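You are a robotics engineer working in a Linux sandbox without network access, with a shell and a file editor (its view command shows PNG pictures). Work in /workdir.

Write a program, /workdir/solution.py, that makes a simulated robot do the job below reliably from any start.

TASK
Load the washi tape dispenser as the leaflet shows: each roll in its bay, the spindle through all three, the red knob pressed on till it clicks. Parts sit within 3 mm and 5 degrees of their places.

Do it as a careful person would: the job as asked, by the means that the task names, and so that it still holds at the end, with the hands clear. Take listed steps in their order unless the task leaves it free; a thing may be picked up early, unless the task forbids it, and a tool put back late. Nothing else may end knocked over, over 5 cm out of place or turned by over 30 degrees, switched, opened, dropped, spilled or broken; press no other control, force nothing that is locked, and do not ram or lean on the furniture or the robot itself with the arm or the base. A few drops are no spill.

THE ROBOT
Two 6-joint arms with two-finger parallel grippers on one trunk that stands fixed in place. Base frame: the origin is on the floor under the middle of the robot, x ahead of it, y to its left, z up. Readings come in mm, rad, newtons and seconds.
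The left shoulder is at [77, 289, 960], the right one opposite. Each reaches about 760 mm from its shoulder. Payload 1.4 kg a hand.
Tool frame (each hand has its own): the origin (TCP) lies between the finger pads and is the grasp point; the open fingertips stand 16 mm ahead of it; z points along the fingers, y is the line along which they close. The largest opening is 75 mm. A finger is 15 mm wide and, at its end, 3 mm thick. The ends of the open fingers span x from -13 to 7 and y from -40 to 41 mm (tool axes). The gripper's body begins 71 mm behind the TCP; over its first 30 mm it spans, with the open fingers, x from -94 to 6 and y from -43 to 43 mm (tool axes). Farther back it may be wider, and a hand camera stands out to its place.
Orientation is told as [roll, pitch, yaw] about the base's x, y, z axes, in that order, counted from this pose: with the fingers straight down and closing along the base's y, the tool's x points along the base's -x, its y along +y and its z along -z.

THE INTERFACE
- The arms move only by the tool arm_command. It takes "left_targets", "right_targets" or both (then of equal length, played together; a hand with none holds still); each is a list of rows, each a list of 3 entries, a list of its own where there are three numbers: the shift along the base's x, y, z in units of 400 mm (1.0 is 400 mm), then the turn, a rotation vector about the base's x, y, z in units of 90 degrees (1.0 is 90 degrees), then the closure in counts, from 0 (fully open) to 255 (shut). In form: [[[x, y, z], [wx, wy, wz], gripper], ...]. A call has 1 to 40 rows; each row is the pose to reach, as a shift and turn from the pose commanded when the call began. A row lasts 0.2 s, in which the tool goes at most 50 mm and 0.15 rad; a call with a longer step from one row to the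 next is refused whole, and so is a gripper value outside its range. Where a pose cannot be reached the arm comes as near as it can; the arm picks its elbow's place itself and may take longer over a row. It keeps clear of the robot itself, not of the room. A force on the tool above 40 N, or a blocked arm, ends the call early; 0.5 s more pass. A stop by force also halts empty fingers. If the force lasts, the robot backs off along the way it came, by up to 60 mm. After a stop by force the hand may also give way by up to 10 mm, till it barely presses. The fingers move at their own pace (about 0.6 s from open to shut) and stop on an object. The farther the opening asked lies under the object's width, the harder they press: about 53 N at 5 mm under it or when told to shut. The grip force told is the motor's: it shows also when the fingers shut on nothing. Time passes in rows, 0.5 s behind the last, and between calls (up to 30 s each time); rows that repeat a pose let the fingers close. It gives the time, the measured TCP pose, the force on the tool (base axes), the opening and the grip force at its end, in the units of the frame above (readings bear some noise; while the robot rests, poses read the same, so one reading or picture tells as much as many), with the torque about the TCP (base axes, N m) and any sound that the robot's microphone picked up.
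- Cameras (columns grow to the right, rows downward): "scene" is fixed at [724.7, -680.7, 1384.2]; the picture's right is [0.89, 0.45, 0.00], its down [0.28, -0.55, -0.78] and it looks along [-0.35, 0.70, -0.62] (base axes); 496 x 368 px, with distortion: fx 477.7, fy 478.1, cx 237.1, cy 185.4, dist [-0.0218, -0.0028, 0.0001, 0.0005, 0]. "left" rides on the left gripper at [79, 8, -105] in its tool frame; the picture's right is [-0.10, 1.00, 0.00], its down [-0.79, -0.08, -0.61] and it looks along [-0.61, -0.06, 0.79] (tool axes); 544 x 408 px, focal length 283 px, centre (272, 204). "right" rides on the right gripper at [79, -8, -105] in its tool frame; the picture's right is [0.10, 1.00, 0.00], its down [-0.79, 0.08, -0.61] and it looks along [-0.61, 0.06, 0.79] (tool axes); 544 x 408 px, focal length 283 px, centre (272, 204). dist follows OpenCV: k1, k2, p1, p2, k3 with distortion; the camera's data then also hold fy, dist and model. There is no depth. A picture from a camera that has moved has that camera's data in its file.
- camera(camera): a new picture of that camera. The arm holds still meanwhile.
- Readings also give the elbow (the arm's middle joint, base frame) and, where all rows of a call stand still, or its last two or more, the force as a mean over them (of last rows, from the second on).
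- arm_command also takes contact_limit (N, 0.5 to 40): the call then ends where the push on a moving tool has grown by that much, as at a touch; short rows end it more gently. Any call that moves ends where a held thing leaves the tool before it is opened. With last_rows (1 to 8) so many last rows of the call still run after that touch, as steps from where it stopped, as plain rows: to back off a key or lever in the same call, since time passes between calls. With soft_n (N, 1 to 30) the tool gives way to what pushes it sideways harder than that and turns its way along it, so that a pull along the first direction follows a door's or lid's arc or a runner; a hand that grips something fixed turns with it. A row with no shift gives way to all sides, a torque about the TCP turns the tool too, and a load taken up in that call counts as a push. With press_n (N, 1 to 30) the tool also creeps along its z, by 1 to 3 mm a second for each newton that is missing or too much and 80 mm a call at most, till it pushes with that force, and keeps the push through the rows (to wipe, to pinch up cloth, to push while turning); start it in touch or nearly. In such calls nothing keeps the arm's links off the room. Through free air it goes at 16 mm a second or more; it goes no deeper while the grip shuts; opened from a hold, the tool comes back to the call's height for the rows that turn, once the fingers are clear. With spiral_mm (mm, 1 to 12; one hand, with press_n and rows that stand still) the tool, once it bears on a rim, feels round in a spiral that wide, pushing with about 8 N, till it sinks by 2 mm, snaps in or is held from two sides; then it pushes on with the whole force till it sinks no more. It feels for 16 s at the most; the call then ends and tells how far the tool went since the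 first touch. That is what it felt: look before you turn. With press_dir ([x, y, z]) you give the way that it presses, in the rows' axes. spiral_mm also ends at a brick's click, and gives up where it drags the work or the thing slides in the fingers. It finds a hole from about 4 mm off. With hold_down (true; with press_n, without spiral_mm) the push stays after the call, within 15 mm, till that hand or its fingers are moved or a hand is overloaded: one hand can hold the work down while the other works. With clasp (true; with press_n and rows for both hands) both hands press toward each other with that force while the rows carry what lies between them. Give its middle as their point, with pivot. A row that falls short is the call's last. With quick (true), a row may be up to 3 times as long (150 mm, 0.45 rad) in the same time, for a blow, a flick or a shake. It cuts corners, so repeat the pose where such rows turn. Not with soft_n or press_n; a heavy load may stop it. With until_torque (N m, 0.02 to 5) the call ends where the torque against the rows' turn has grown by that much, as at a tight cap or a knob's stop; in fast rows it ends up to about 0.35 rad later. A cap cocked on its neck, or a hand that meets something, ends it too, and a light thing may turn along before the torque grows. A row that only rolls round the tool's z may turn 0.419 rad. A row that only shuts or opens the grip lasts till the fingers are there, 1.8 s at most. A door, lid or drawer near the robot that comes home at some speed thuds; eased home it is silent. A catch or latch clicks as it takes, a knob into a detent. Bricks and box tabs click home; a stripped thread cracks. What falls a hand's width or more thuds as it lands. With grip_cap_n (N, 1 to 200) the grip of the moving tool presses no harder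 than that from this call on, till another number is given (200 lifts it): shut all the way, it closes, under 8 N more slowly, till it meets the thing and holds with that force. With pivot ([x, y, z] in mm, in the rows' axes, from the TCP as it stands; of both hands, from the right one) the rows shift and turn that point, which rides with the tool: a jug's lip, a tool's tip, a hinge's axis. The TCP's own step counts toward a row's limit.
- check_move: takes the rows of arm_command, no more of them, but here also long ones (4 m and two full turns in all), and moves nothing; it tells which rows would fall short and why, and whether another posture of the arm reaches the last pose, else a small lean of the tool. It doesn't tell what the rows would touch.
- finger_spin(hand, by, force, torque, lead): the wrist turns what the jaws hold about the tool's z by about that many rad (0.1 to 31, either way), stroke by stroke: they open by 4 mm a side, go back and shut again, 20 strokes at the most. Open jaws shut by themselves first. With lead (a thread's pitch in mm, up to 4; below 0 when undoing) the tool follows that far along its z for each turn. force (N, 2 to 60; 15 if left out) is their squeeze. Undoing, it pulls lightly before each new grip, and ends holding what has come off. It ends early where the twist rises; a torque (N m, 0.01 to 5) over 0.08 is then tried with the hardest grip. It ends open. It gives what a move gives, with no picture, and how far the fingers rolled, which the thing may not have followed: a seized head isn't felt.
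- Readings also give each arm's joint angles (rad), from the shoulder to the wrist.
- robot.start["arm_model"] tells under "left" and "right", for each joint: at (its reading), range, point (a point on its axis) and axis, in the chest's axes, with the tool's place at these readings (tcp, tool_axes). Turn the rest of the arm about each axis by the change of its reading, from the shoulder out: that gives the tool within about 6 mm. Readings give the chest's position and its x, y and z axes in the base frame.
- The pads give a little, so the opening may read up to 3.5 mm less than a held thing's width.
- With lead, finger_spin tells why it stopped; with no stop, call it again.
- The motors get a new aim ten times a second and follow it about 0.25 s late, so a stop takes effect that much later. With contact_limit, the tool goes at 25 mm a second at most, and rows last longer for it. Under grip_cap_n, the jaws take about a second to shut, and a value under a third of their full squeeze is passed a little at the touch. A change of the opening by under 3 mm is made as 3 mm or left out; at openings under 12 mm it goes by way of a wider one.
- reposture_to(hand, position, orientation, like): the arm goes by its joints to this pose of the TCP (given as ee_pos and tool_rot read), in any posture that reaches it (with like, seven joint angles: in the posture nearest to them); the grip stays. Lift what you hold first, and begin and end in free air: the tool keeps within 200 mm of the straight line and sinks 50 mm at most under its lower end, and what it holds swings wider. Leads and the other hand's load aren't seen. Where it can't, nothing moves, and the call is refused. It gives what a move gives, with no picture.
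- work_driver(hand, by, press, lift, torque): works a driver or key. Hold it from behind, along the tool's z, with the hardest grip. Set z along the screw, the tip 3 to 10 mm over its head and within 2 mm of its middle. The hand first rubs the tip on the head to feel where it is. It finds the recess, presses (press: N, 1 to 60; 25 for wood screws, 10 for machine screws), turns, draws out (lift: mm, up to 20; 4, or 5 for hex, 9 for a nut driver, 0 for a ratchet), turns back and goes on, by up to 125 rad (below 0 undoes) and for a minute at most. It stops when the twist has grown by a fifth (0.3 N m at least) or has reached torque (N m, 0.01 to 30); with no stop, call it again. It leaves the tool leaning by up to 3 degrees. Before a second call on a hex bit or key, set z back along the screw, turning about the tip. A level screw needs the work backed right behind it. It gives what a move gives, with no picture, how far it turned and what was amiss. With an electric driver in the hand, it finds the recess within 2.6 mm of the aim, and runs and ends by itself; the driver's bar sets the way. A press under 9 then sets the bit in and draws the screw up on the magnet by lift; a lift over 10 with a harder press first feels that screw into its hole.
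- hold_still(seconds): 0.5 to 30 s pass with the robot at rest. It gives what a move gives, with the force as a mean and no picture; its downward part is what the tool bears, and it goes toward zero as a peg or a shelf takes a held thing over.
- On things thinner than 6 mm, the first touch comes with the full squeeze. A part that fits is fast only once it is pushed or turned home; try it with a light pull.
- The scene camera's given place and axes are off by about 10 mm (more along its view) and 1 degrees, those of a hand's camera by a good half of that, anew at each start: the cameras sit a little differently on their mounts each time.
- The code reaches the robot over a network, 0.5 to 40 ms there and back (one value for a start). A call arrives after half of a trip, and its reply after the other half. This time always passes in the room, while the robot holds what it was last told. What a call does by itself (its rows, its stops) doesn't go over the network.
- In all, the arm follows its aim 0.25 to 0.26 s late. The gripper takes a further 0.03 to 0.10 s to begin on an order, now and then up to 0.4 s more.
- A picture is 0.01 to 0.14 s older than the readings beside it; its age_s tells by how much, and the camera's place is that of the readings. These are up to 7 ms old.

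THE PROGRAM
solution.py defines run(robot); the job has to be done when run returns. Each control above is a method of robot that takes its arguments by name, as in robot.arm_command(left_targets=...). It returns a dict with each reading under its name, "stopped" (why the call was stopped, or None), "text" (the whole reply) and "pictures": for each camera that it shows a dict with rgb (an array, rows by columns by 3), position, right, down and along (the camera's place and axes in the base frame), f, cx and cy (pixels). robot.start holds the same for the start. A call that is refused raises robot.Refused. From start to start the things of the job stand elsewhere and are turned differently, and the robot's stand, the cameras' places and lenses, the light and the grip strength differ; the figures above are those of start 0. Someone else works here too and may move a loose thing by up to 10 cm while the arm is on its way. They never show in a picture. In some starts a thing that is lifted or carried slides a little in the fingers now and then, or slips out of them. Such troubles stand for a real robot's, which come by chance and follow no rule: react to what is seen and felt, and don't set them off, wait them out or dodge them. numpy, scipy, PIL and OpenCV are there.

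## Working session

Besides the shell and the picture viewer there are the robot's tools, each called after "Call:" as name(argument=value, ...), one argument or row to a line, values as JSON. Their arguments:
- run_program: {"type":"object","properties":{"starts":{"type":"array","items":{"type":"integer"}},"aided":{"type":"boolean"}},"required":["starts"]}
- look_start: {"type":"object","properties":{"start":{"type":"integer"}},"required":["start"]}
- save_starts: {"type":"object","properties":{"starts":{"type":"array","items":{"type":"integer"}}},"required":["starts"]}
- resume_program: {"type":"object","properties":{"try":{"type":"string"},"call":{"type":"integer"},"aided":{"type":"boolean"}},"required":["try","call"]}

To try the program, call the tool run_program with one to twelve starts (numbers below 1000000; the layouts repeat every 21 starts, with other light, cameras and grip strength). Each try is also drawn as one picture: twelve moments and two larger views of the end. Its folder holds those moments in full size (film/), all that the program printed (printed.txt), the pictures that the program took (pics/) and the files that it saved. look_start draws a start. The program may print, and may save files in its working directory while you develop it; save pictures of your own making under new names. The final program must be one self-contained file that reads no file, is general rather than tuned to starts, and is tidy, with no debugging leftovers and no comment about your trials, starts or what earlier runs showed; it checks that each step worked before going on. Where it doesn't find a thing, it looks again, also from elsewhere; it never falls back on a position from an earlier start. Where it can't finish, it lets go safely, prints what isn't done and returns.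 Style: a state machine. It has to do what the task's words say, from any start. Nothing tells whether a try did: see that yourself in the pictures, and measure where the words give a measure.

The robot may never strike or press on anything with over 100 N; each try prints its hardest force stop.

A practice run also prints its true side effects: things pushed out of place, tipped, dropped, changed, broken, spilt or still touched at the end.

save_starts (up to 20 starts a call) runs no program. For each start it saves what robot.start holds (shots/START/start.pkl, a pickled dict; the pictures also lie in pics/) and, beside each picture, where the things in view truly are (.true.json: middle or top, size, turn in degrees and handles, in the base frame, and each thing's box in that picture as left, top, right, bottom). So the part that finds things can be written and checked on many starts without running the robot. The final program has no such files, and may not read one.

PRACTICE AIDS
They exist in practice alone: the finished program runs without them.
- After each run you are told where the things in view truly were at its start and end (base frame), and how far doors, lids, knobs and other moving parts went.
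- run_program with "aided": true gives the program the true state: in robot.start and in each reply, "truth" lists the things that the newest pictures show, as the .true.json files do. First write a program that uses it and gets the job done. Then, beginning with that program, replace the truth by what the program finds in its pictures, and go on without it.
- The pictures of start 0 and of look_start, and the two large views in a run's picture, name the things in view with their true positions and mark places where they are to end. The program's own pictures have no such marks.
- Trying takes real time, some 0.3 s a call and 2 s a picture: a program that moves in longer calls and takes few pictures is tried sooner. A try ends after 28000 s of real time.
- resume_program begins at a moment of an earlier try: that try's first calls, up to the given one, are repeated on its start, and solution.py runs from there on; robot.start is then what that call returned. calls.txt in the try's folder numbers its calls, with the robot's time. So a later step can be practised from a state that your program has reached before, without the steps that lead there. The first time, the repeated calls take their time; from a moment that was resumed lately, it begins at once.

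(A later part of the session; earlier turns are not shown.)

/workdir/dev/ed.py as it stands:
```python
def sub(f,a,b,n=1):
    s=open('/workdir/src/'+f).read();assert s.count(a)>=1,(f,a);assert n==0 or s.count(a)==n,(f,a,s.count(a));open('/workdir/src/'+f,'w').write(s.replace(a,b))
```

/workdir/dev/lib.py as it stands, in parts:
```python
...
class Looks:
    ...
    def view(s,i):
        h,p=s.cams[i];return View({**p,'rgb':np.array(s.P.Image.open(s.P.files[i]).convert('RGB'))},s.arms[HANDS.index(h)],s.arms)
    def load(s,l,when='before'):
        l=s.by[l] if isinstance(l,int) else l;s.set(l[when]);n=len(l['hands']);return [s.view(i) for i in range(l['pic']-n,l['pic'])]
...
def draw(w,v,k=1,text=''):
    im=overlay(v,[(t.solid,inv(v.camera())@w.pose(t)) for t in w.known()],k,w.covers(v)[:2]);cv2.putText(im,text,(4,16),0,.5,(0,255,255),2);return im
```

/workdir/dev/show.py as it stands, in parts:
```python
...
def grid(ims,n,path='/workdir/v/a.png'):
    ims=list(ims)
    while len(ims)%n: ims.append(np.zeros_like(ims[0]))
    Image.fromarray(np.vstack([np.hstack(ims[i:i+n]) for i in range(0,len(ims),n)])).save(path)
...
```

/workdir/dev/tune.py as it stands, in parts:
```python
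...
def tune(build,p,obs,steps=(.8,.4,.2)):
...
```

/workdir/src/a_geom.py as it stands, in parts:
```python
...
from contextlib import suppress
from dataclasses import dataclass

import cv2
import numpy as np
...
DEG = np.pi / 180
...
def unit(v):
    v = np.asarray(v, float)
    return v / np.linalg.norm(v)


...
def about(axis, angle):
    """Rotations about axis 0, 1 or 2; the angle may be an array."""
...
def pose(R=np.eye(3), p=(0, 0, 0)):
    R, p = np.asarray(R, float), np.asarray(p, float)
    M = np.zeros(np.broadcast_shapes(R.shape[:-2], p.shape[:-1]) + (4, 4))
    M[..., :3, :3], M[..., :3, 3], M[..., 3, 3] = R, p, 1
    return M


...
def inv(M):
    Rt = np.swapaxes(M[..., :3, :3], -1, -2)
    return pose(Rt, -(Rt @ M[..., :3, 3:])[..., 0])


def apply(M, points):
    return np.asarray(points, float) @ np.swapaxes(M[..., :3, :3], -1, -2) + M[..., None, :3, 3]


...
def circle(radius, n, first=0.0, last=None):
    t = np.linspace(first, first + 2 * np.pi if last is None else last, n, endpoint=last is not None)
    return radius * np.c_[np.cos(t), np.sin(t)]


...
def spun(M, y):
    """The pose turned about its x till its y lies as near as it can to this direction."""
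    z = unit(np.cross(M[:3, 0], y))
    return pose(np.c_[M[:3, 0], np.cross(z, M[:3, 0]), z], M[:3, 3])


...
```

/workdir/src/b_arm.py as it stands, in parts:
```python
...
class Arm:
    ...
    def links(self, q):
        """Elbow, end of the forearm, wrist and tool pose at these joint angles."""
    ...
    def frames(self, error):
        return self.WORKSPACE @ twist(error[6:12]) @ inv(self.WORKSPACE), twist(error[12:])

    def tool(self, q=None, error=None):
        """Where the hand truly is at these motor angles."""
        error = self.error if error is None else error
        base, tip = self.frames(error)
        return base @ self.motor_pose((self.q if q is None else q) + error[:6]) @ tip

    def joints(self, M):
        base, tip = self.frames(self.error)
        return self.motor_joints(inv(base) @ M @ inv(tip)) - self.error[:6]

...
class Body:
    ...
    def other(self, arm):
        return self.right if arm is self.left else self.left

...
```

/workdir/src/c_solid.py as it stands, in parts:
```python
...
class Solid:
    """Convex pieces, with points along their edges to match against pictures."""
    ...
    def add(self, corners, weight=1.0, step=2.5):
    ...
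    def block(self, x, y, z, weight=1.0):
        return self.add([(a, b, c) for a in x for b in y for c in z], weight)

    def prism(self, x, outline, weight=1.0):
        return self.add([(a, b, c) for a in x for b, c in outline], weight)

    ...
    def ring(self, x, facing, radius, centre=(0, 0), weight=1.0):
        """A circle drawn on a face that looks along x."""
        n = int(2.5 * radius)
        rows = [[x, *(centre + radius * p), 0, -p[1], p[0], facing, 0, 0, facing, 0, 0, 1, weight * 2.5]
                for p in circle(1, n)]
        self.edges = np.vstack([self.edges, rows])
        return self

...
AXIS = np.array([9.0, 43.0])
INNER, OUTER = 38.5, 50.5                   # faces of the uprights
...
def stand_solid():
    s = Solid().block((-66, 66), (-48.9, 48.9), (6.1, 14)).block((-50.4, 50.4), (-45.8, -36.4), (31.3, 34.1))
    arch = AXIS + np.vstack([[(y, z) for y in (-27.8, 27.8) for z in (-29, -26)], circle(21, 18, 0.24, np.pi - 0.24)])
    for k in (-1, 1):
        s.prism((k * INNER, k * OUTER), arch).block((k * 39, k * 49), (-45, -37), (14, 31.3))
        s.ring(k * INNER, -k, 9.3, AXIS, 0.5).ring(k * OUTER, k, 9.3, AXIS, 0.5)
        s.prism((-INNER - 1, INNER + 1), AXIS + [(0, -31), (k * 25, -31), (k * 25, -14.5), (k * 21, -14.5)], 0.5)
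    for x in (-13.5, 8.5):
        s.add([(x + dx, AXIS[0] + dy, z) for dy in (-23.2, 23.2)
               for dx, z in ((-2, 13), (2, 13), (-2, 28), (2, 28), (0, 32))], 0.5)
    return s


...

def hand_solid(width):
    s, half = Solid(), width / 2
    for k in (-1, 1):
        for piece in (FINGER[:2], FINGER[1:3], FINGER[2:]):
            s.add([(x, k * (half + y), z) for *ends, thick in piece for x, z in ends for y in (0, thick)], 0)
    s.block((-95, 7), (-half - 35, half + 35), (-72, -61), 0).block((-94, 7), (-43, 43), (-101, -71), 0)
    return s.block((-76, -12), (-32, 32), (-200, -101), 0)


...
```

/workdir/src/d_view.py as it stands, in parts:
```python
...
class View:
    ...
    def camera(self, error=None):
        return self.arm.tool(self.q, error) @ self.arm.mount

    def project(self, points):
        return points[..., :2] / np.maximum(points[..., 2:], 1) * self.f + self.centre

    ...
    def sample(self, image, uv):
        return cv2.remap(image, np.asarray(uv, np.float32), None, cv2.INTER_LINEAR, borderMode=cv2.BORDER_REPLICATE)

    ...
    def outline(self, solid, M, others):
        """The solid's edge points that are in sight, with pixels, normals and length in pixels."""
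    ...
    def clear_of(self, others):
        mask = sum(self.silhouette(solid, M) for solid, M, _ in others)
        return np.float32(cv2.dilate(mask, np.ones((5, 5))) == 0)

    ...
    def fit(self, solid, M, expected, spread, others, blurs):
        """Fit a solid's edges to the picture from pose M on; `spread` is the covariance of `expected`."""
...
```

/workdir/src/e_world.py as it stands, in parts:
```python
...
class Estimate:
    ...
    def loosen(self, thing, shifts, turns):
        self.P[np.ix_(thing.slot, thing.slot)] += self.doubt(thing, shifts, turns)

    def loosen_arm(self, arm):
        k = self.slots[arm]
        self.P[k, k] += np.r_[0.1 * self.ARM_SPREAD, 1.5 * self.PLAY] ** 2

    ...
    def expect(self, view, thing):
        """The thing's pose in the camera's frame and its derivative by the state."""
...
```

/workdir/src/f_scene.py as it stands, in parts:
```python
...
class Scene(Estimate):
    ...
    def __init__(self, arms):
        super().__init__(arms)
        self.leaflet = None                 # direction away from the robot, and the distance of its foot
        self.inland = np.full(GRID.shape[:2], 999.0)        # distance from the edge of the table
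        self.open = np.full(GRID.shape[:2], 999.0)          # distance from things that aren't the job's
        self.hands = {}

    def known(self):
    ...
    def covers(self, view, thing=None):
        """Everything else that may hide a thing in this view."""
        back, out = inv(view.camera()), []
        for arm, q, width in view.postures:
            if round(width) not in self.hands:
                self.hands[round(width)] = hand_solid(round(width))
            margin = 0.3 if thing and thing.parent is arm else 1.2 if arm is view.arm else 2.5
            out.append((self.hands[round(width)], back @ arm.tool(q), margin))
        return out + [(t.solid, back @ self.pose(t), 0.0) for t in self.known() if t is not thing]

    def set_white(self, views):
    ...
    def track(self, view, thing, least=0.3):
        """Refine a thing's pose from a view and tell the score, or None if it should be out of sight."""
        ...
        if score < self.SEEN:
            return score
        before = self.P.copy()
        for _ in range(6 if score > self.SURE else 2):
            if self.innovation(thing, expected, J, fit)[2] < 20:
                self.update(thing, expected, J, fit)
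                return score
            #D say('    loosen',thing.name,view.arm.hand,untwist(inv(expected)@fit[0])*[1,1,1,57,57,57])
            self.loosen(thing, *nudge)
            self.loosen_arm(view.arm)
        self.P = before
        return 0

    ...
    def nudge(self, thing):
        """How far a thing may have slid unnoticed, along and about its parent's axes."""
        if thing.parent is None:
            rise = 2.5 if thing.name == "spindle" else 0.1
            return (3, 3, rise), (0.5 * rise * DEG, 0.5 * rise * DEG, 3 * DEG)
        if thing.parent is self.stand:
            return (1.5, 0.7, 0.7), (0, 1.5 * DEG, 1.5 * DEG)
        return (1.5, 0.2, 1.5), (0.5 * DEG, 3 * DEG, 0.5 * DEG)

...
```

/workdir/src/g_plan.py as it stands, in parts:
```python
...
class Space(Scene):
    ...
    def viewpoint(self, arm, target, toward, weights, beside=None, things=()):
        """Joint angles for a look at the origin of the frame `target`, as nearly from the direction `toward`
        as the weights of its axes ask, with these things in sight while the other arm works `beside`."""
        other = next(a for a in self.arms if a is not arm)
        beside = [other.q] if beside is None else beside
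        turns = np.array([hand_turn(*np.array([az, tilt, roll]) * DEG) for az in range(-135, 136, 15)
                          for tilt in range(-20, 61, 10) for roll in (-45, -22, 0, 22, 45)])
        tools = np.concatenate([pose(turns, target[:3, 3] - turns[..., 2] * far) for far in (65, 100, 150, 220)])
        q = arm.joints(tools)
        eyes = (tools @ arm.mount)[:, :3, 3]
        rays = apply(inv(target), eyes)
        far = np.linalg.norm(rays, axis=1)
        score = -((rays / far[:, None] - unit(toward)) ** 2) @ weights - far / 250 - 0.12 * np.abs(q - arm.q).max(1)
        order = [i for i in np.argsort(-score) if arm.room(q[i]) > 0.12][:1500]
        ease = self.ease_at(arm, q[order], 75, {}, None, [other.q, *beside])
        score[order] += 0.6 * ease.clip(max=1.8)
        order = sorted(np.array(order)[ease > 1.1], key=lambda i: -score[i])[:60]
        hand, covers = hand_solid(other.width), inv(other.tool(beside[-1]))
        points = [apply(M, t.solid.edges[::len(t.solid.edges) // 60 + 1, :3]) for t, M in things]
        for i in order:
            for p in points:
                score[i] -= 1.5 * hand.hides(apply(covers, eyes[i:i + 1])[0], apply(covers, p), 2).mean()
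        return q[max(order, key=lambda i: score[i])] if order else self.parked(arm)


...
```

```bash
cd /workdir && cat dev/lib.py dev/see3.py dev/see2.py dev/tune.py dev/ed.py; ls runs
```

```text
import os,glob,sys,time,pickle
for _f in sorted(glob.glob('/workdir/src/*.py')): exec(compile(open(_f).read().replace('#D ','' if os.environ.get('D') else '#'),_f,'exec'))
from show import rec,pics,grid,zoom,log
np.set_printoptions(precision=1,suppress=True,linewidth=200)
SURV=[f'007_start{i}' for i in range(12)]+[f'008_start{i}' for i in range(33,42)]
def dots(im,uv,col=(0,255,0),k=1,r=10):
    for p in uv: cv2.circle(im,tuple((((p+.5)*k-.5)*16).astype(int).tolist()),r,col,-1,cv2.LINE_AA,4)
NAMES={'dispenser stand':'stand','teal washi roll':'teal','pink washi roll':'pink','yellow washi roll':'yellow','spindle':'spindle','red end knob':'knob','dispenser leaflet':'leaflet','spindle rest':'rest'}
def truth(replies):
    d={}
    for r in replies:
        if not isinstance(r,dict): continue
        t=r.get('truth') or []
        if isinstance(t,dict): t=t.get('things',[])
        for x in t:
            n=NAMES.get(x['name'])
            if n:
                M=pose(about(2,x['yaw']*DEG),x['centre'])
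                d[n]=M@shift(0,0,-32) if n=='stand' else M@shift(65-HEAD_LENGTH/2,0,0)@pose(about(2,np.pi)) if n=='spindle' else M if n in('leaflet','rest') else pose(FLAT[:3,:3],[*x['centre'][:2],740+x['size'][2]/2])
    return d
def overlay(v,items,k=1,others=()):
    im=cv2.resize(v.image.astype(np.uint8),None,fx=k,fy=k,interpolation=cv2.INTER_CUBIC)
    for j,(s,M) in enumerate(items):
        p,uv,n,l=v.outline(s,M,[*others,*[(a,b,0) for i,(a,b) in enumerate(items) if i!=j]]);dots(im,uv,[(0,255,0),(255,0,255),(0,0,255),(0,0,255),(0,0,255),(0,255,255)][j%6],k,6 if k==1 else 10)
    return im
def load_survey(run):
    R=rec(run);st=R[0][2];arms={h:Arm(st,h) for h in HANDS};V=[]
    for n,k,r in R[1:]:
        if n=='camera': V.append(View(r['pictures'][k['camera']],arms[k['camera']],arms.values()))
        else:
            for a in arms.values(): a.read(r)
    return arms,V,truth([r for n,k,r in R])

def worlds():
    K={**pickle.load(open('/workdir/dev/v5_0.pkl','rb')),**pickle.load(open('/workdir/dev/v5_1.pkl','rb'))};out={}
    for run in SURV:
        E,V,tr=K[run];T=E.things
        for n in T:
            if T[n].origin is None: E.lay(T[n],tr[n],3,.1)
        sp=E.pose(T['spindle']);E.rest=pose(about(2,heading(sp)),[*apply(sp,[[50.5,0,0]])[0,:2],E.table])
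        out[int(run[9:])%21]=E
    return out
exec(open('/workdir/dev/dbg.py').read());STATE['out']=sys.stdout
class End(Exception): pass
class Replay:
    class Refused(Exception): pass
    def __init__(s,run,upto=9999):
        from PIL import Image
        s.R=rec(run);s.start=s.R[0][2];s.i=0;s.upto=upto;s.files=[f for f in sorted(glob.glob(f'/workdir/runs/{run}/pics/*.png'),key=lambda f:int(os.path.basename(f).split('_')[0])) if '/000_' not in f][-sum(x[0]=='camera' for x in s.R):];s.k=0;s.Image=Image
    def __getattr__(s,n):
        def call(**k):
            s.i+=1;STATE['calls']=s.i
            if s.i>=min(len(s.R),s.upto+1): raise End()
            m,kk,r=s.R[s.i]
            if m!=n or (n=='camera' and k!=kk): print('DIVERGED at',s.i,n,m);raise End()
            if n=='camera':
                r['pictures'][k['camera']]['rgb']=np.array(s.Image.open(s.files[s.k]).convert('RGB'));s.k+=1;STATE['pics']=s.k
            return r
        return call
def replay(run,upto=9999,show=(),k=1,quiet=True,crop=None,cols=3):
    """replays with the run's own solution.py; overlays at these call numbers"""
    src=open(f'/workdir/runs/{run}/solution.py').read();g={'__name__':'sol'};exec(compile(src,run,'exec'),g)
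    R=Replay(run,upto);job=g['Job'](R);ims=[];g['STATE']['out']=open(os.devnull,'w') if quiet else sys.stdout;g['STATE'].update(keep=0,dir='/tmp')
    g['print']=lambda *a,**k: None if quiet or k.get('file') not in (None,sys.stdout) else print(*a,**k)
    old=job.look
    def look(*a,**kw):
        g['STATE']['calls']=R.i;out=old(*a,**kw)
        if R.i in show:
            for v in job.views:
                w=job.world;im=overlay(v,[(t.solid,inv(v.camera())@w.pose(t)) for t in w.known()],k,w.covers(v)[:2])
                cv2.putText(im,f'{R.i} {v.arm.hand}',(4,16),0,.55,(0,255,255),2);ims.append(im)
        return out
    job.look=look
    try: job.run()
    except End: pass
    if ims: grid(ims,cols)
    return job,g
def raw(run,calls,cols=3,k=1):
    R=rec(run);P=Replay(run);idx=[i for i,x in enumerate(R) if x[0]=='camera'];ims=[]
    for c in calls:
        im=cv2.resize(np.array(P.Image.open(P.files[idx.index(c)]).convert('RGB')),None,fx=k,fy=k,interpolation=cv2.INTER_CUBIC);cv2.putText(im,f'{c} {R[c][1]["camera"]}',(4,16),0,.55,(0,255,255),2);ims.append(im)
    grid(ims,cols)

def first_start(run):
    for f in sorted(glob.glob('/workdir/runs/*_%s/rec.pkl'%run.split('_')[1]))[::-1]:
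        st=pickle.load(open(f,'rb'))[2]
        if len(st['pictures'])>2 and st['t']==0: return st
def stream(path):
    with open(path,'rb') as f:
        while True:
            try: yield pickle.load(f)
            except EOFError: return
class Looks:
    def __init__(s,run):
        if '_' not in run or 'start' not in run: run=os.path.basename(glob.glob(f'/workdir/runs/{run.split("_")[0]}_start{run.split("_")[1] if "_" in run else "*"}')[0])
        s.run=run;s.P=Replay(run);s.L=list(stream(f'/workdir/runs/{run}/looks.pkl'));s.cams=[(k['camera'],r['pictures'][k['camera']]) for n,k,r in s.P.R if n=='camera']
        s.arms=[Arm(s.P.start if len(s.P.start['pictures'])>2 and 'arm_model' in s.P.start else first_start(run),h) for h in HANDS];s.w=Planner(s.arms);s.by={l['call']:l for l in s.L}
    def set(s,S):
        w=s.w;w.x,w.P=S['x'].copy(),S['P'].copy();ref={None:None,'stand':w.stand,**{a.hand:a for a in s.arms}}
        for a in s.arms:
            d=S['arms'][a.hand];a.q,a.width,a.mount,a.white=d['q'],d['width'],d['mount'],d['white'];w.last_q[a]=d['last'];a.error=w.x[w.slots[a]]
        for n,(p,o) in S['things'].items(): w.things[n].parent,w.things[n].origin=ref[p],o
    def view(s,i):
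        h,p=s.cams[i];return View({**p,'rgb':np.array(s.P.Image.open(s.P.files[i]).convert('RGB'))},s.arms[HANDS.index(h)],s.arms)
    def load(s,l,when='before'):
        l=s.by[l] if isinstance(l,int) else l;s.set(l[when]);n=len(l['hands']);return [s.view(i) for i in range(l['pic']-n,l['pic'])]
    def ims(s,calls,k=1,when='after',hands='lr'):
        out=[]
        for c in calls:
            for v in s.load(c,when):
                if v.arm.hand[0] in hands: out.append(draw(s.w,v,k,f'{s.run} {c} {v.arm.hand}'))
        return out
def draw(w,v,k=1,text=''):
    im=overlay(v,[(t.solid,inv(v.camera())@w.pose(t)) for t in w.known()],k,w.covers(v)[:2]);cv2.putText(im,text,(4,16),0,.5,(0,255,255),2);return im
from lib import *
# see3.py thing RUN:call+hand ...   matched edges
ims=[];C={}
for a in sys.argv[2:]:
    run,c=a.split(':');L=C.setdefault(run,None) or Looks(run);C[run]=L
    v=[v for v in L.load(int(c[:-1]),'after') if v.arm.hand[0]==c[-1]][0];w=L.w;t=w.things[sys.argv[1]];o=w.covers(v,t);M,J=w.expect(v,t)
    s,fit=w.match(v,t,M,M,J@w.P@J.T+w.doubt(t,*w.nudge(t)),o);M=fit[0];p,uv,n,l=v.outline(t.solid,M,o);pl,st=v.steps(uv,n,3);near=(st*np.exp(-.5*(pl/.8)**2)).max(1)
    print(a,'score %.2f edges %.2f'%(s,fit[3]));k=3
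    im=cv2.resize((255*(v.image/255)**.6).astype(np.uint8),None,fx=k,fy=k,interpolation=cv2.INTER_CUBIC)
    for q,x in zip(uv,near): dots(im,[q],(int(255*(1-x)),int(255*x),0),k,22)
    c=(uv.mean(0)*k).astype(int).clip([450,330],[544*k-450,408*k-330]);ims.append(im[c[1]-330:c[1]+330,c[0]-450:c[0]+450])
grid(ims,2)
from lib import *
# see2.py k cols RUN:call[hand] ...
ims=[];C={}
for a in sys.argv[3:]:
    run,c=a.split(':');L=C.setdefault(run,None) or Looks(run);C[run]=L;h=c.lstrip('0123456789') or 'lr'
    ims+=L.ims([int(c.rstrip('lr'))],float(sys.argv[1]),hands=h)
grid(ims,int(sys.argv[2]))
from lib import *
def tune(build,p,obs,steps=(.8,.4,.2)):
    p=dict(p)
    def score(p,keep=False):
        s=build(**p);t=0
        for o in obs:
            v,M,oth,M0,S=o;f=v.fit(s,M,M0,S,oth,(1,.8));t+=f[3]
            if keep: o[1]=f[0]
        return t/len(obs)
    for d in steps:
        for k in p:
            b=score(p,True)
            for sg in(1,-1):
                for _ in range(4):
                    q={**p,k:p[k]+sg*d};c=score(q)
                    if c>b and q[k]>.2: p,b=q,c
                    else: break
        print(round(b,3),{k:round(x,1) for k,x in p.items()})
    return p
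if __name__=='__main__':
    C=pickle.load(open('v3.pkl','rb'));ob=lambda n:[[v,M,o,M0,S] for i,v,m,M,o,M0,S in C if m==n]
    for n in ROLLS:
        def roll(R,w,a,b):
            s=Solid().lathe([(-w/2,R),(w/2,R)])
            for k in(-1,1): s.ring(k*w/2,k,a).ring(k*w/2,k,b)
            return s
        tune(roll,dict(R=24,w=ROLLS[n][0],a=17.2,b=15),ob(n),(.4,.2))
    tune(lambda r,x,c,d:Solid().lathe([(-x,r-c),(c-x,r),(x-d,r),(x,r-d)]),dict(r=14,x=9,c=2,d=1),ob('knob'))
    def sp(hr,hl,sr,pl,pr,c,d,e,e2,f,L):
        s=Solid().lathe([(8,hr-c),(8-c,hr),(8-hl+d,hr),(8-hl,hr-d)]);end=8-L+pl
        return s.lathe([(9-hl,sr),(end+e,sr),(end,sr-e2)]).lathe([(end+1,pr),(8-L+f,pr),(8-L,pr-f)])
    tune(sp,dict(hr=14,hl=16,sr=7,pl=12,pr=4.5,c=2,d=1,e=2.5,e2=2,f=1,L=130),ob('spindle'),(.6,.3))
def sub(f,a,b,n=1):
    s=open('/workdir/src/'+f).read();assert s.count(a)>=1,(f,a);assert n==0 or s.count(a)==n,(f,a,s.count(a));open('/workdir/src/'+f,'w').write(s.replace(a,b))
003_start0
004_start0
005_start1
005_start18
005_start4
006_start16
007_start0
007_start1
007_start10
007_start11
007_start2
007_start3
007_start4
007_start5
007_start6
007_start7
007_start8
007_start9
008_start33
008_start34
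008_start35
008_start36
008_start37
008_start38
008_start39
008_start40
008_start41
009_start18
010_start18
011_start12
011_start18
011_start4
011_start9
012_start18
012_start4
013_start18
014_start18
014_start4
015_start18
016_start18
017_start18
018_start18
019_start0
020_start22
020_start23
020_start24
020_start30
```

```bash
cd /workdir/dev && export OMP_NUM_THREADS=1 OPENBLAS_NUM_THREADS=1 && ./sum.sh 020 && python see3.py stand 020_24:77l 020_24:82l 020_30:138l 020_22:100r 2>&1 | tail; grep -n "stand" ../runs/020_start24/log.txt | grep LOW | head -30
```

```text
--- 020_start22
9 teal left 1.3 load (13l tea-0.25) !!13 the teal isn't where it was expected!!
20 teal left 0.8 load~... rel[1.1 0.3 9.4] rel[0.9 0.4 9.6] rel[1. 0.2 9.6] !!60 the teal roll doesn't go down into its bay!!~...~.. rel[6.4 -2.8 16.6] rel[7.6 -3. 18.8] rel[7.9 -2.9 18.9] !!97 the teal roll doesn't go down into its bay!!....~ rel[0.9 -1.9 9.9] rel[0.9 -0.9 10.] rel[0.9 -0.9 10.] !!135 the teal roll doesn't go down into its bay!!~~~
151 teal left 1.1 load~~~...~ rel[1.5 -1.4 9.9] rel[7.9 -2.1 18.1] rel[7.9 -2.2 18.2] !!187 the teal roll doesn't go down into its bay!!.... rel[0.6 0.7 6.] rel[0.7 0.7 6.2] rel[0.6 0.8 6.7]
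222 pink left 1.2 load~... rel[1.7 -0.4 6.2] rel[1.3 -0.1 5.3] rel[1.1 -0.1 5.2]
264 yellow left 1.4 load~... rel[-0.5 -0.9 3.5]
300 spindle right 1.6 load... i102/0:0.8 i85/1.0:-6.8 i55/0:1. i20/0:1. i0/1.0:-0.7~
351 knob right 1.7 [460. -100.] go351:0.5~
377 knob left 2.0 load~ (400r spi0.30).... eng2.5:0.6 p20 <429 'heard: snap']>
 tea[0.1 -0. -0.1] 0.1 pin[0. 0.1 -0.1] 0.7 yel[0. 0.1 -0.1] 0.3 spi[0.5 -0.3 0.6] 0.4 kno[0.6 -0.1 -0.1] 0.3 | end cpu 121 pics 209
--- 020_start23
9 teal left 2.2 load (13l sta0.34)~~~... rel[-0.5 -1. 3.8]
46 pink left 1.4 load.... rel[1.1 0.2 4.3]
86 yellow left 1.5 load... rel[-0.4 -0.5 2.]
121 spindle right 1.8 load... i102/0:0.9 i85/1.0:-6.6 i55/0:0.8~ i20/0:-1.3 i0/1.0:10.1 (171l spi0.27) i0/2.0:0.5
176 knob left 0.7 [480. 20.]
199 knob left 2.0 load... eng2.5:0.3 p20 <244 'heard: snap']>
 tea[0.9 0.2 -0.3] 0.4 pin[0.1 0.1 -0.1] 0.3 yel[-0.8 0.1 -0.] 0.3 spi[1.1 0.1 0.7] 0.9 kno[1.2 0.2 0.1] 0.2 | end cpu 62 pics 112
--- 020_start24
9 stand left 1.7 [500. 60.] (13l sta-0.09) (13r sta0.06) !!13 the stand isn't where it was expected!!
19 stand right 1.7 [500. 60.]
46 teal left 1.8 load~... (77l sta0.25) rel[0.3 -0.7 8.9] rel[0.7 0.8 1.6]~
84 pink left 1.3 load~~~... rel[0.5 0.7 3.4]
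122 yellow left 1.5 load~~~... rel[0.2 -0.6 2.5]
159 spindle right 1.6 load.... i102/0:1. (201l spi0.29) i85/1.0:-5.2 (204l spi0.18) i55/0:1.6 i20/0:2.7 i20/1.0:-4.4 i0/1.0:1.9
218 knob left 1.8 load~~.... eng2.5:1.3 p20 <262 'heard: snap']>
 tea[0.7 0.2 0.2] 0.8 pin[0.7 -0.1 -0.3] 0.6 yel[-0.8 -0.1 0.1] 0.3 spi[0.6 -0. 0.2] 0.5 kno[1.2 -0. 0.1] 0.1 | end cpu 76 pics 121
--- 020_start30
9 stand left 1.7 [540. -20.]
35 teal right 1.8 load~...... rel[-0.1 0.1 0.3]
88 pink left 0.9 load~~~.... rel[0.9 -0.2 5.1] rel[0.7 -0. 4.9]
133 yellow right 1.7 load (138l sta0.16) (138l tea0.31) (138l pin0.10)... rel[0.7 0.1 3.8]
178 spindle right 1.9 load.. i102/0:0. i85/1.0:-5.1 i55/0:0.1 i20/0:2.8 i20/1.0:-3.8 (221l spi0.30) i0/1.0:-0.2
226 knob left 2.0 load... eng2.5:-1.5 p20 <266 'heard: snap']>
 tea[0.6 -0.1 -0.6] 0.4 pin[0.6 0.1 -0.] 0.4 yel[0.5 0.2 -0.1] 1.1 spi[0.5 -0.2 0.6] 0.2 kno[0.9 0.2 0.1] 0.2 | end cpu 62 pics 119
020_24:77l score 0.24 edges 0.33
Traceback (most recent call last):
  File "/workdir/dev/see3.py", line 6, in <module>
    v=[v for v in L.load(int(c[:-1]),'after') if v.arm.hand[0]==c[-1]][0];w=L.w;t=w.things[sys.argv[1]];o=w.covers(v,t);M,J=w.expect(v,t)
                  ~~~~~~^^^^^^^^^^^^^^^^^^^^^
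  File "/workdir/dev/lib.py", line 106, in load
    l=s.by[l] if isinstance(l,int) else l;s.set(l[when]);n=len(l['hands']);return [s.view(i) for i in range(l['pic']-n,l['pic'])]
      ~~~~^^^
KeyError: 82
17: 13     pic 8 l stand -0.09 LOW
18: 13     pic 8 r stand 0.06 LOW
124: 70     pic 32 l stand 0.47 LOW
131: 74     pic 34 l stand 0.41 LOW
137: 77     pic 36 l stand 0.25 LOW
143: 80     pic 38 l stand 0.37 LOW
148: 84     pic 40 l stand 0.47 LOW
180:100     pic 47 l stand 0.42 LOW
196:106     pic 49 l stand 0.48 LOW
202:109     pic 51 l stand 0.45 LOW
211:115     pic 53 l stand 0.36 LOW
217:118     pic 55 l stand 0.41 LOW
222:122     pic 57 l stand 0.45 LOW
268:141     pic 66 l stand 0.47 LOW
276:146     pic 68 l stand 0.41 LOW
285:152     pic 70 l stand 0.41 LOW
291:155     pic 72 l stand 0.40 LOW
423:236     pic 110 l stand 0.48 LOW
437:241     pic 112 l stand 0.40 LOW
458:254     pic 117 l stand 0.45 LOW
462:256     pic 118 l stand 0.44 LOW
467:259     pic 119 l stand 0.44 LOW
```

```bash
cd /workdir/dev && export OMP_NUM_THREADS=1 OPENBLAS_NUM_THREADS=1 && python see3.py stand 020_24:77l 020_24:115l 020_24:259l 020_24:241l 2>&1 | tail
```

```text
020_24:77l score 0.24 edges 0.33
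020_24:115l score 0.36 edges 0.44
020_24:259l score 0.45 edges 0.48
020_24:241l score 0.39 edges 0.48
```

View /workdir/v/a.png

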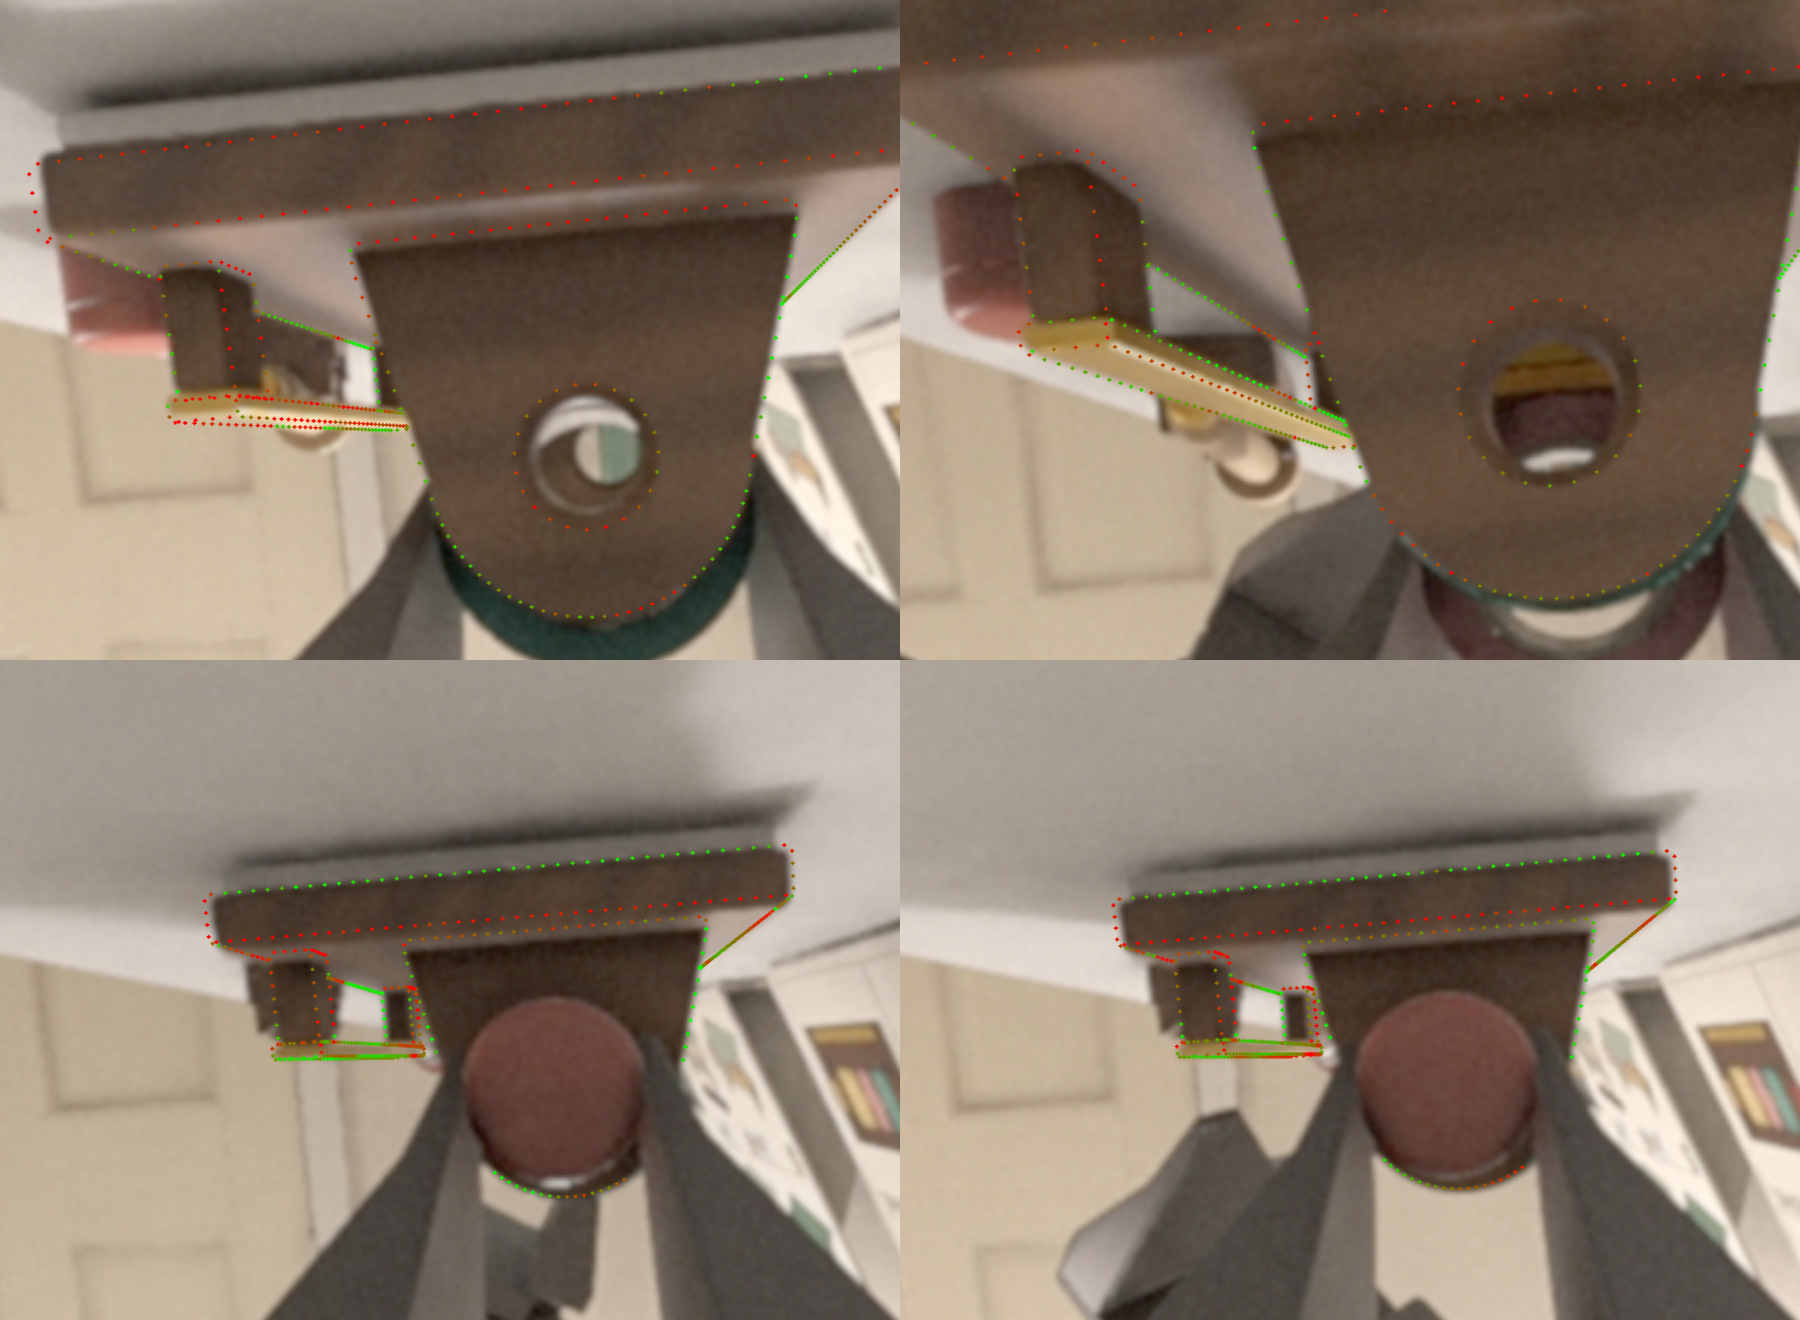

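```bash
cd /workdir/dev && export OMP_NUM_THREADS=1 OPENBLAS_NUM_THREADS=1 && cat > t2.py <<'E'
from lib import *
from tune import tune
import random,copy
random.seed(int(sys.argv[1]))
obs=[]
for run in ['019_0','020_22','020_23','020_24','020_30']:
    L=Looks(run);ls=[l for l in L.L if 'stand' in l['things']]
    for l in random.sample(ls,min(len(ls),12)):
        for v in L.load(l,'after'):
            w=L.w;t=w.stand
            if t.parent is not None: continue
            o=w.covers(v,t);M,J=w.expect(v,t)
            if np.linalg.norm(M[:3,3])>260 or v.outline(t.solid,M,o)[3].sum()<600: continue
            obs.append([v,M,o,M,J@w.P@J.T+np.diag([.5]*3+[1e-4]*3)])
print(len(obs))
def build(bx,by,zb,zt,c,cx,cy0,cy1,cz0,cz1,foot,R,bore,px0,px1,py0,py1,ch,cw):
    s=Solid().add([(i*(bx-a),j*(by-b),z) for i in(-1,1) for j in(-1,1) for a,b,z in ((0,c,zb),(c,0,zb),(0,c,zt-c),(c,0,zt-c),(c,c,zt))])
    s.block((-cx, cx), (-cy0, -cy1), (cz0, cz1))
    arch = AXIS + np.vstack([[(y, z) for y in (-foot, foot) for z in (zt-43, -26)], circle(R, 18, 0.24, np.pi - 0.24)])
    for k in (-1, 1):
        s.prism((k * INNER, k * OUTER), arch).block((k * px0, k * px1), (-py0, -py1), (zt, cz0))
        s.ring(k * INNER, -k, bore, AXIS, 0.5).ring(k * OUTER, k, bore, AXIS, 0.5)
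        s.prism((-INNER - 1, INNER + 1), AXIS + [(0, -31), (k * cw, -31), (k * cw, ch-43), (k * (cw-4), ch-43)], 0.5)
    for x in (-13.5, 8.5):
        s.add([(x + dx, AXIS[0] + dy, z) for dy in (-23.2, 23.2)
               for dx, z in ((-2, 13), (2, 13), (-2, 28), (2, 28), (0, 32))], 0.5)
    return s
f=lambda s:np.mean([v.fit(s,M,M0,S,o,(1.5,1,.8))[3] for v,M,o,M0,S in obs])
print('old',f(stand_solid()))
p=dict(bx=66,by=48.9,zb=6.1,zt=15,c=1.5,cx=50.4,cy0=45.8,cy1=36.4,cz0=31.3,cz1=34.1,foot=27.8,R=21,bore=7.7,px0=39,px1=49,py0=45,py1=37,ch=28.5,cw=25)
print('new',f(build(**p)))
p=tune(build,p,obs,(.5,.25));print(f(build(**p)))
E
(timeout 560 python t2.py 1 > t2a.txt 2>&1 &); timeout 560 python t2.py 2; cat t2a.txt
```

```text
67
old 0.6183666476884269
new 0.6631194867963052
0.685 {'bx': 66, 'by': 48.9, 'zb': 5.6, 'zt': 15, 'c': 1.5, 'cx': 50.4, 'cy0': 45.8, 'cy1': 35.9, 'cz0': 31.3, 'cz1': 33.6, 'foot': 27.8, 'R': 21, 'bore': 6.7, 'px0': 39, 'px1': 49.5, 'py0': 45, 'py1': 37.5, 'ch': 28.0, 'cw': 24.5}
0.694 {'bx': 66, 'by': 48.9, 'zb': 5.6, 'zt': 15, 'c': 1.5, 'cx': 50.6, 'cy0': 45.8, 'cy1': 35.9, 'cz0': 31.1, 'cz1': 33.6, 'foot': 27.8, 'R': 21, 'bore': 6.7, 'px0': 38.8, 'px1': 50.0, 'py0': 45, 'py1': 37.5, 'ch': 28.0, 'cw': 24.8}
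0.6939727066910791
```

```bash
cd /workdir/dev && sleep 20; cat t2a.txt
```

```text
71
old 0.6296688747840478
new 0.6678982035745391
0.691 {'bx': 66, 'by': 48.9, 'zb': 5.6, 'zt': 15.5, 'c': 1.5, 'cx': 50.4, 'cy0': 46.3, 'cy1': 36.4, 'cz0': 31.3, 'cz1': 34.1, 'foot': 27.8, 'R': 21, 'bore': 6.2, 'px0': 39, 'px1': 50.0, 'py0': 44.5, 'py1': 37.0, 'ch': 28.5, 'cw': 25}
0.706 {'bx': 65.8, 'by': 48.6, 'zb': 5.6, 'zt': 15.5, 'c': 1.2, 'cx': 50.1, 'cy0': 46.0, 'cy1': 36.1, 'cz0': 31.6, 'cz1': 34.1, 'foot': 27.8, 'R': 21, 'bore': 6.0, 'px0': 39, 'px1': 50.2, 'py0': 44.5, 'py1': 37.2, 'ch': 28.5, 'cw': 25}
0.7054360886057661
```

```bash
cd /workdir/dev && export OMP_NUM_THREADS=1 OPENBLAS_NUM_THREADS=1 && python - <<'E'
from ed import sub
sub('c_solid.py','''    s = Solid().block((-66, 66), (-48.9, 48.9), (6.1, 14)).block((-50.4, 50.4), (-45.8, -36.4), (31.3, 34.1))
    arch = AXIS + np.vstack([[(y, z) for y in (-27.8, 27.8) for z in (-29, -26)], circle(21, 18, 0.24, np.pi - 0.24)])
    for k in (-1, 1):
        s.prism((k * INNER, k * OUTER), arch).block((k * 39, k * 49), (-45, -37), (14, 31.3))
        s.ring(k * INNER, -k, 9.3, AXIS, 0.5).ring(k * OUTER, k, 9.3, AXIS, 0.5)
''','''    base = [(66, 47.4, 5.6), (64.6, 48.8, 5.6), (66, 47.4, 13.8), (64.6, 48.8, 13.8), (64.6, 47.4, 15.2)]
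    s = Solid().add([(i * x, j * y, z) for x, y, z in base for i in (-1, 1) for j in (-1, 1)])
    s.block((-50.4, 50.4), (-46, -36), (31.3, 33.9))
    arch = AXIS + np.vstack([[(y, z) for y in (-27.8, 27.8) for z in (-27.8, -26)], circle(21, 18, 0.24, np.pi - 0.24)])
    for k in (-1, 1):
        s.prism((k * INNER, k * OUTER), arch).block((k * 39, k * 50), (-44.7, -37.3), (15.2, 31.3))
        s.ring(k * INNER, -k, 7.3, AXIS, 0.5).ring(k * OUTER, k, 7.3, AXIS, 0.5)
''')
E
cat > t3.py <<'E'
from lib import *
ims=[]
for run,c,h in [('020_30',138,'l'),('020_30',138,'r'),('020_22',400,'r'),('020_23',171,'l')]:
    L=Looks(run);v=[v for v in L.load(c,'after') if v.arm.hand[0]==h][0];w=L.w;im=draw(w,v,1.5,f'{run} {c}{h}')
    for arm,q,width in v.postures:
        if arm is v.arm: continue
        P=apply(inv(v.camera())@arm.frames(arm.error)[0],np.array(arm.links(q+arm.error[:6])[:3]))
        for p in P:
            if p[2]>20:
                uv=v.project(p)*1.5;cv2.circle(im,tuple(uv.astype(int).tolist()),int(40*283*1.5/p[2]),(255,0,0),1);cv2.circle(im,tuple(uv.astype(int).tolist()),3,(255,0,0),-1)
        print(P)
    ims.append(im)
grid(ims,2)
E
python t3.py
```

```text
[[-313.3  192.3  260. ]
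 [ -97.1   68.5  220.7]
 [ -89.4    6.6  260.5]]
[[ -94.4  447.3 -231.2]
 [-124.2  203.8 -289.9]
 [-129.5  181.2 -219.6]]
[[ 427.6 -205.  -132.5]
 [ 237.4 -144.4   21.7]
 [ 189.2 -103.2   59.8]]
[[-217.5   53.6  -99.3]
 [-140.5  -23.8  128. ]
 [-105.3  -61.6  181. ]]
```

View /workdir/v/a.png

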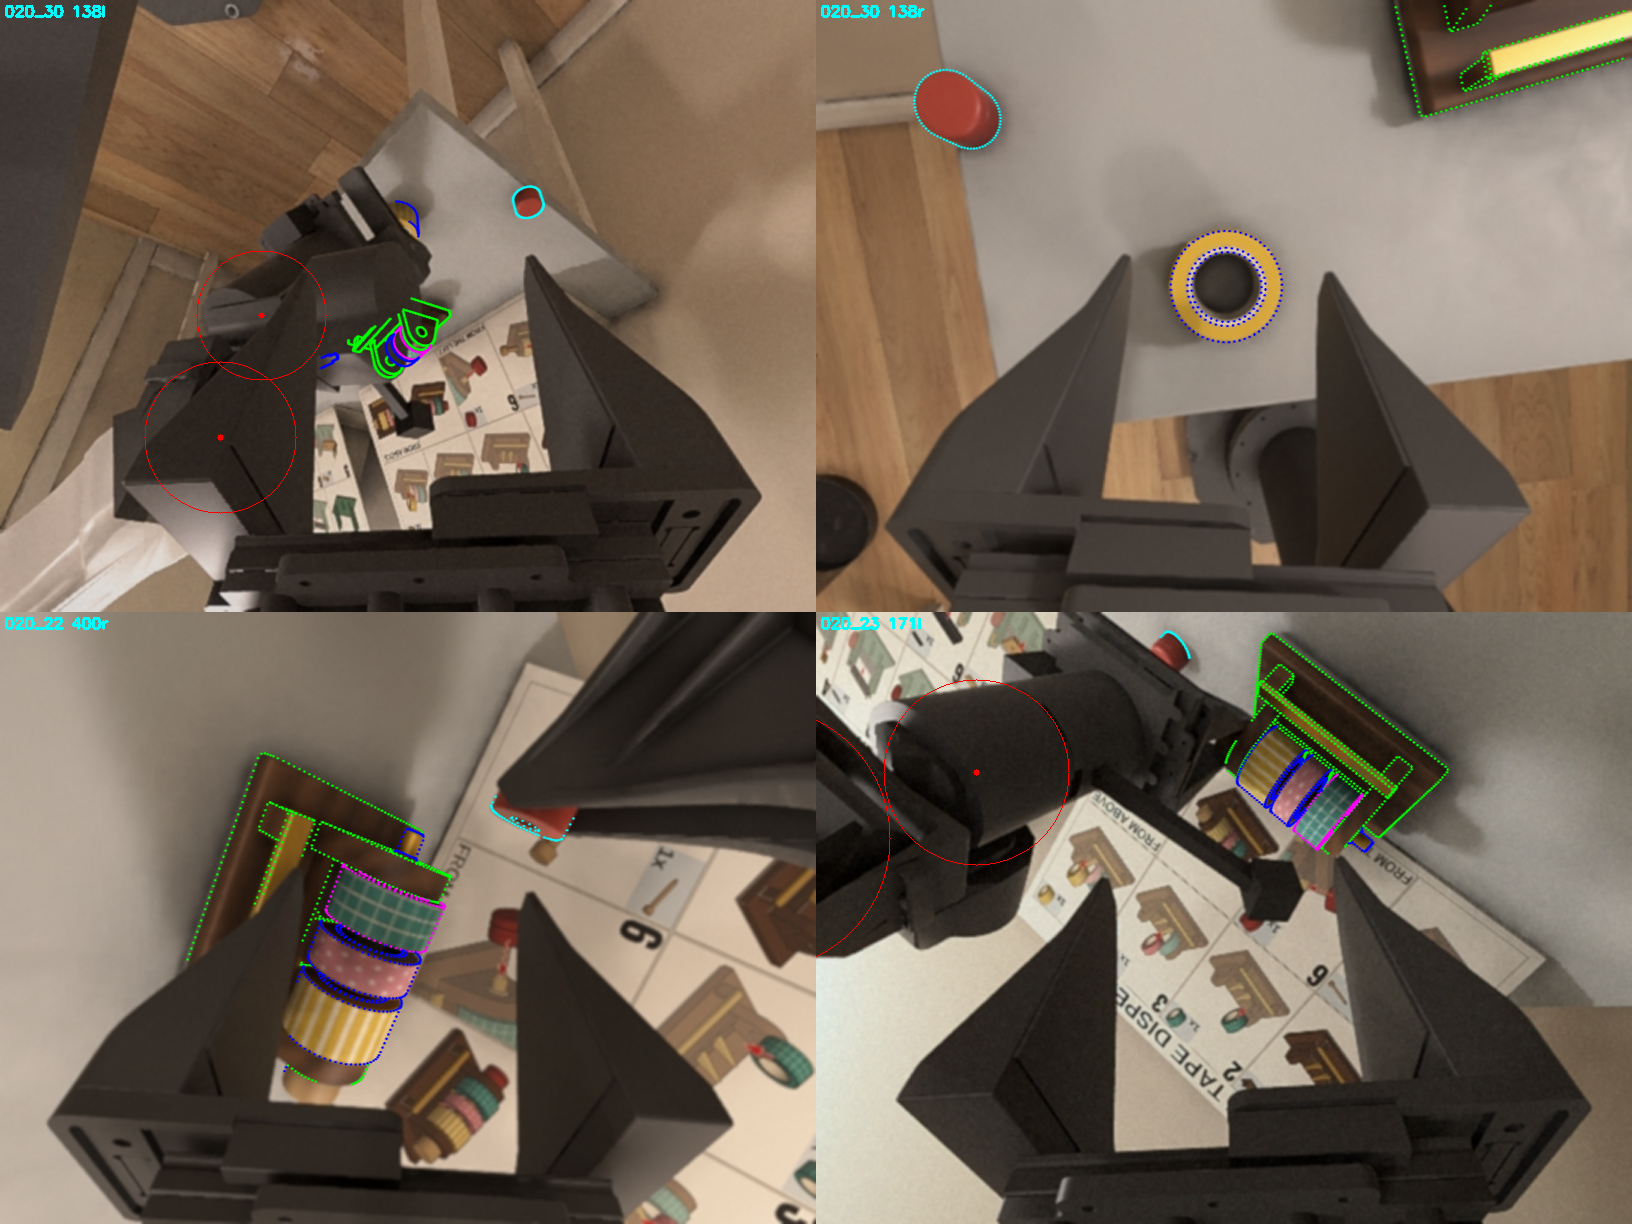

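```bash
cd /workdir/dev && export OMP_NUM_THREADS=1 OPENBLAS_NUM_THREADS=1 && python - <<'E'
from ed import sub
sub('c_solid.py','''def hand_solid(width):
    s, half = Solid(), width / 2
''','''@cache
def hand_solid(width, with_camera=True):
    s, half = Solid(), width / 2
''')
sub('c_solid.py','''    return s.block((-76, -12), (-32, 32), (-200, -101), 0)
''','''    if with_camera:
        s.block((63, 95), (-16, 16), (-125, -92), 0)
        s.add([(x, y, z + dz) for x, z in ((-12, -140), (70, -120)) for y in (-9, 9) for dz in (-8, 8)], 0)
    return s.block((-76, -12), (-32, 32), (-200, -101), 0)


FOREARM = Solid().prism((-40, 250), circle(42, 8), 0)
''')
sub('a_geom.py','from dataclasses import dataclass\n','from dataclasses import dataclass\nfrom functools import cache\n')
sub('f_scene.py','''            if round(width) not in self.hands:
                self.hands[round(width)] = hand_solid(round(width))
            margin = 0.3 if thing and thing.parent is arm else 1.2 if arm is view.arm else 2.5
            out.append((self.hands[round(width)], back @ arm.tool(q), margin))
''','''            margin = 0.3 if thing and thing.parent is arm else 1.2 if arm is view.arm else 2.5
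            out.append((hand_solid(round(width), arm is not view.arm), back @ arm.tool(q), margin))
        out += [(FOREARM, back @ arm.forearm(q), 0.0) for arm, q, _ in view.postures if arm is not view.arm]
''')
sub('f_scene.py','        self.hands = {}\n','')
sub('b_arm.py','''    def joints(self, M):
''','''    def forearm(self, q):
        """A frame at the end of the forearm, with x toward the elbow."""
        elbow, end = apply(self.frames(self.error)[0], self.links(q + self.error[:6])[:2])
        x, y = unit(elbow - end), about(2, -self.side * q[0])[:, 1]
        return spun(pose(np.c_[x, y, y], end), y)

    def joints(self, M):
''')
sub('g_plan.py','hand_solid(other.width)','hand_solid(round(other.width))')
sub('f_scene.py','''            self.loosen(thing, *nudge)
            self.loosen_arm(view.arm)
''','''            self.loosen(thing, *nudge)
            if thing.parent is not view.arm:
                self.loosen_arm(view.arm)
''')
sub('f_scene.py','return (1.5, 0.2, 1.5), (0.5 * DEG, 3 * DEG, 0.5 * DEG)','return (1.5, 0.5, 1.5), (0.5 * DEG, 3 * DEG, 0.5 * DEG)')
E
sed -i 's/w.covers(v)\[:2\]/w.covers(v)[:3]/g' lib.py
cat > t3.py <<'E'
from lib import *
ims=[]
for run,c,h in [('020_30',138,'l'),('020_23',171,'l')]:
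    L=Looks(run);v=[v for v in L.load(c,'after') if v.arm.hand[0]==h][0];w=L.w
    m=1-v.clear_of(w.covers(v)[:3]);im=v.image.copy();im[...,2]+=70*m
    ims.append(cv2.resize(im.clip(0,255).astype(np.uint8),None,fx=1.5,fy=1.5))
    print(w.track(v,w.stand))
grid(ims,2)
E
python t3.py; cd .. && ./build.sh dev/k.py
```

```text
0.18232705089025453
0.6286130179537612
2141 solution.py
```

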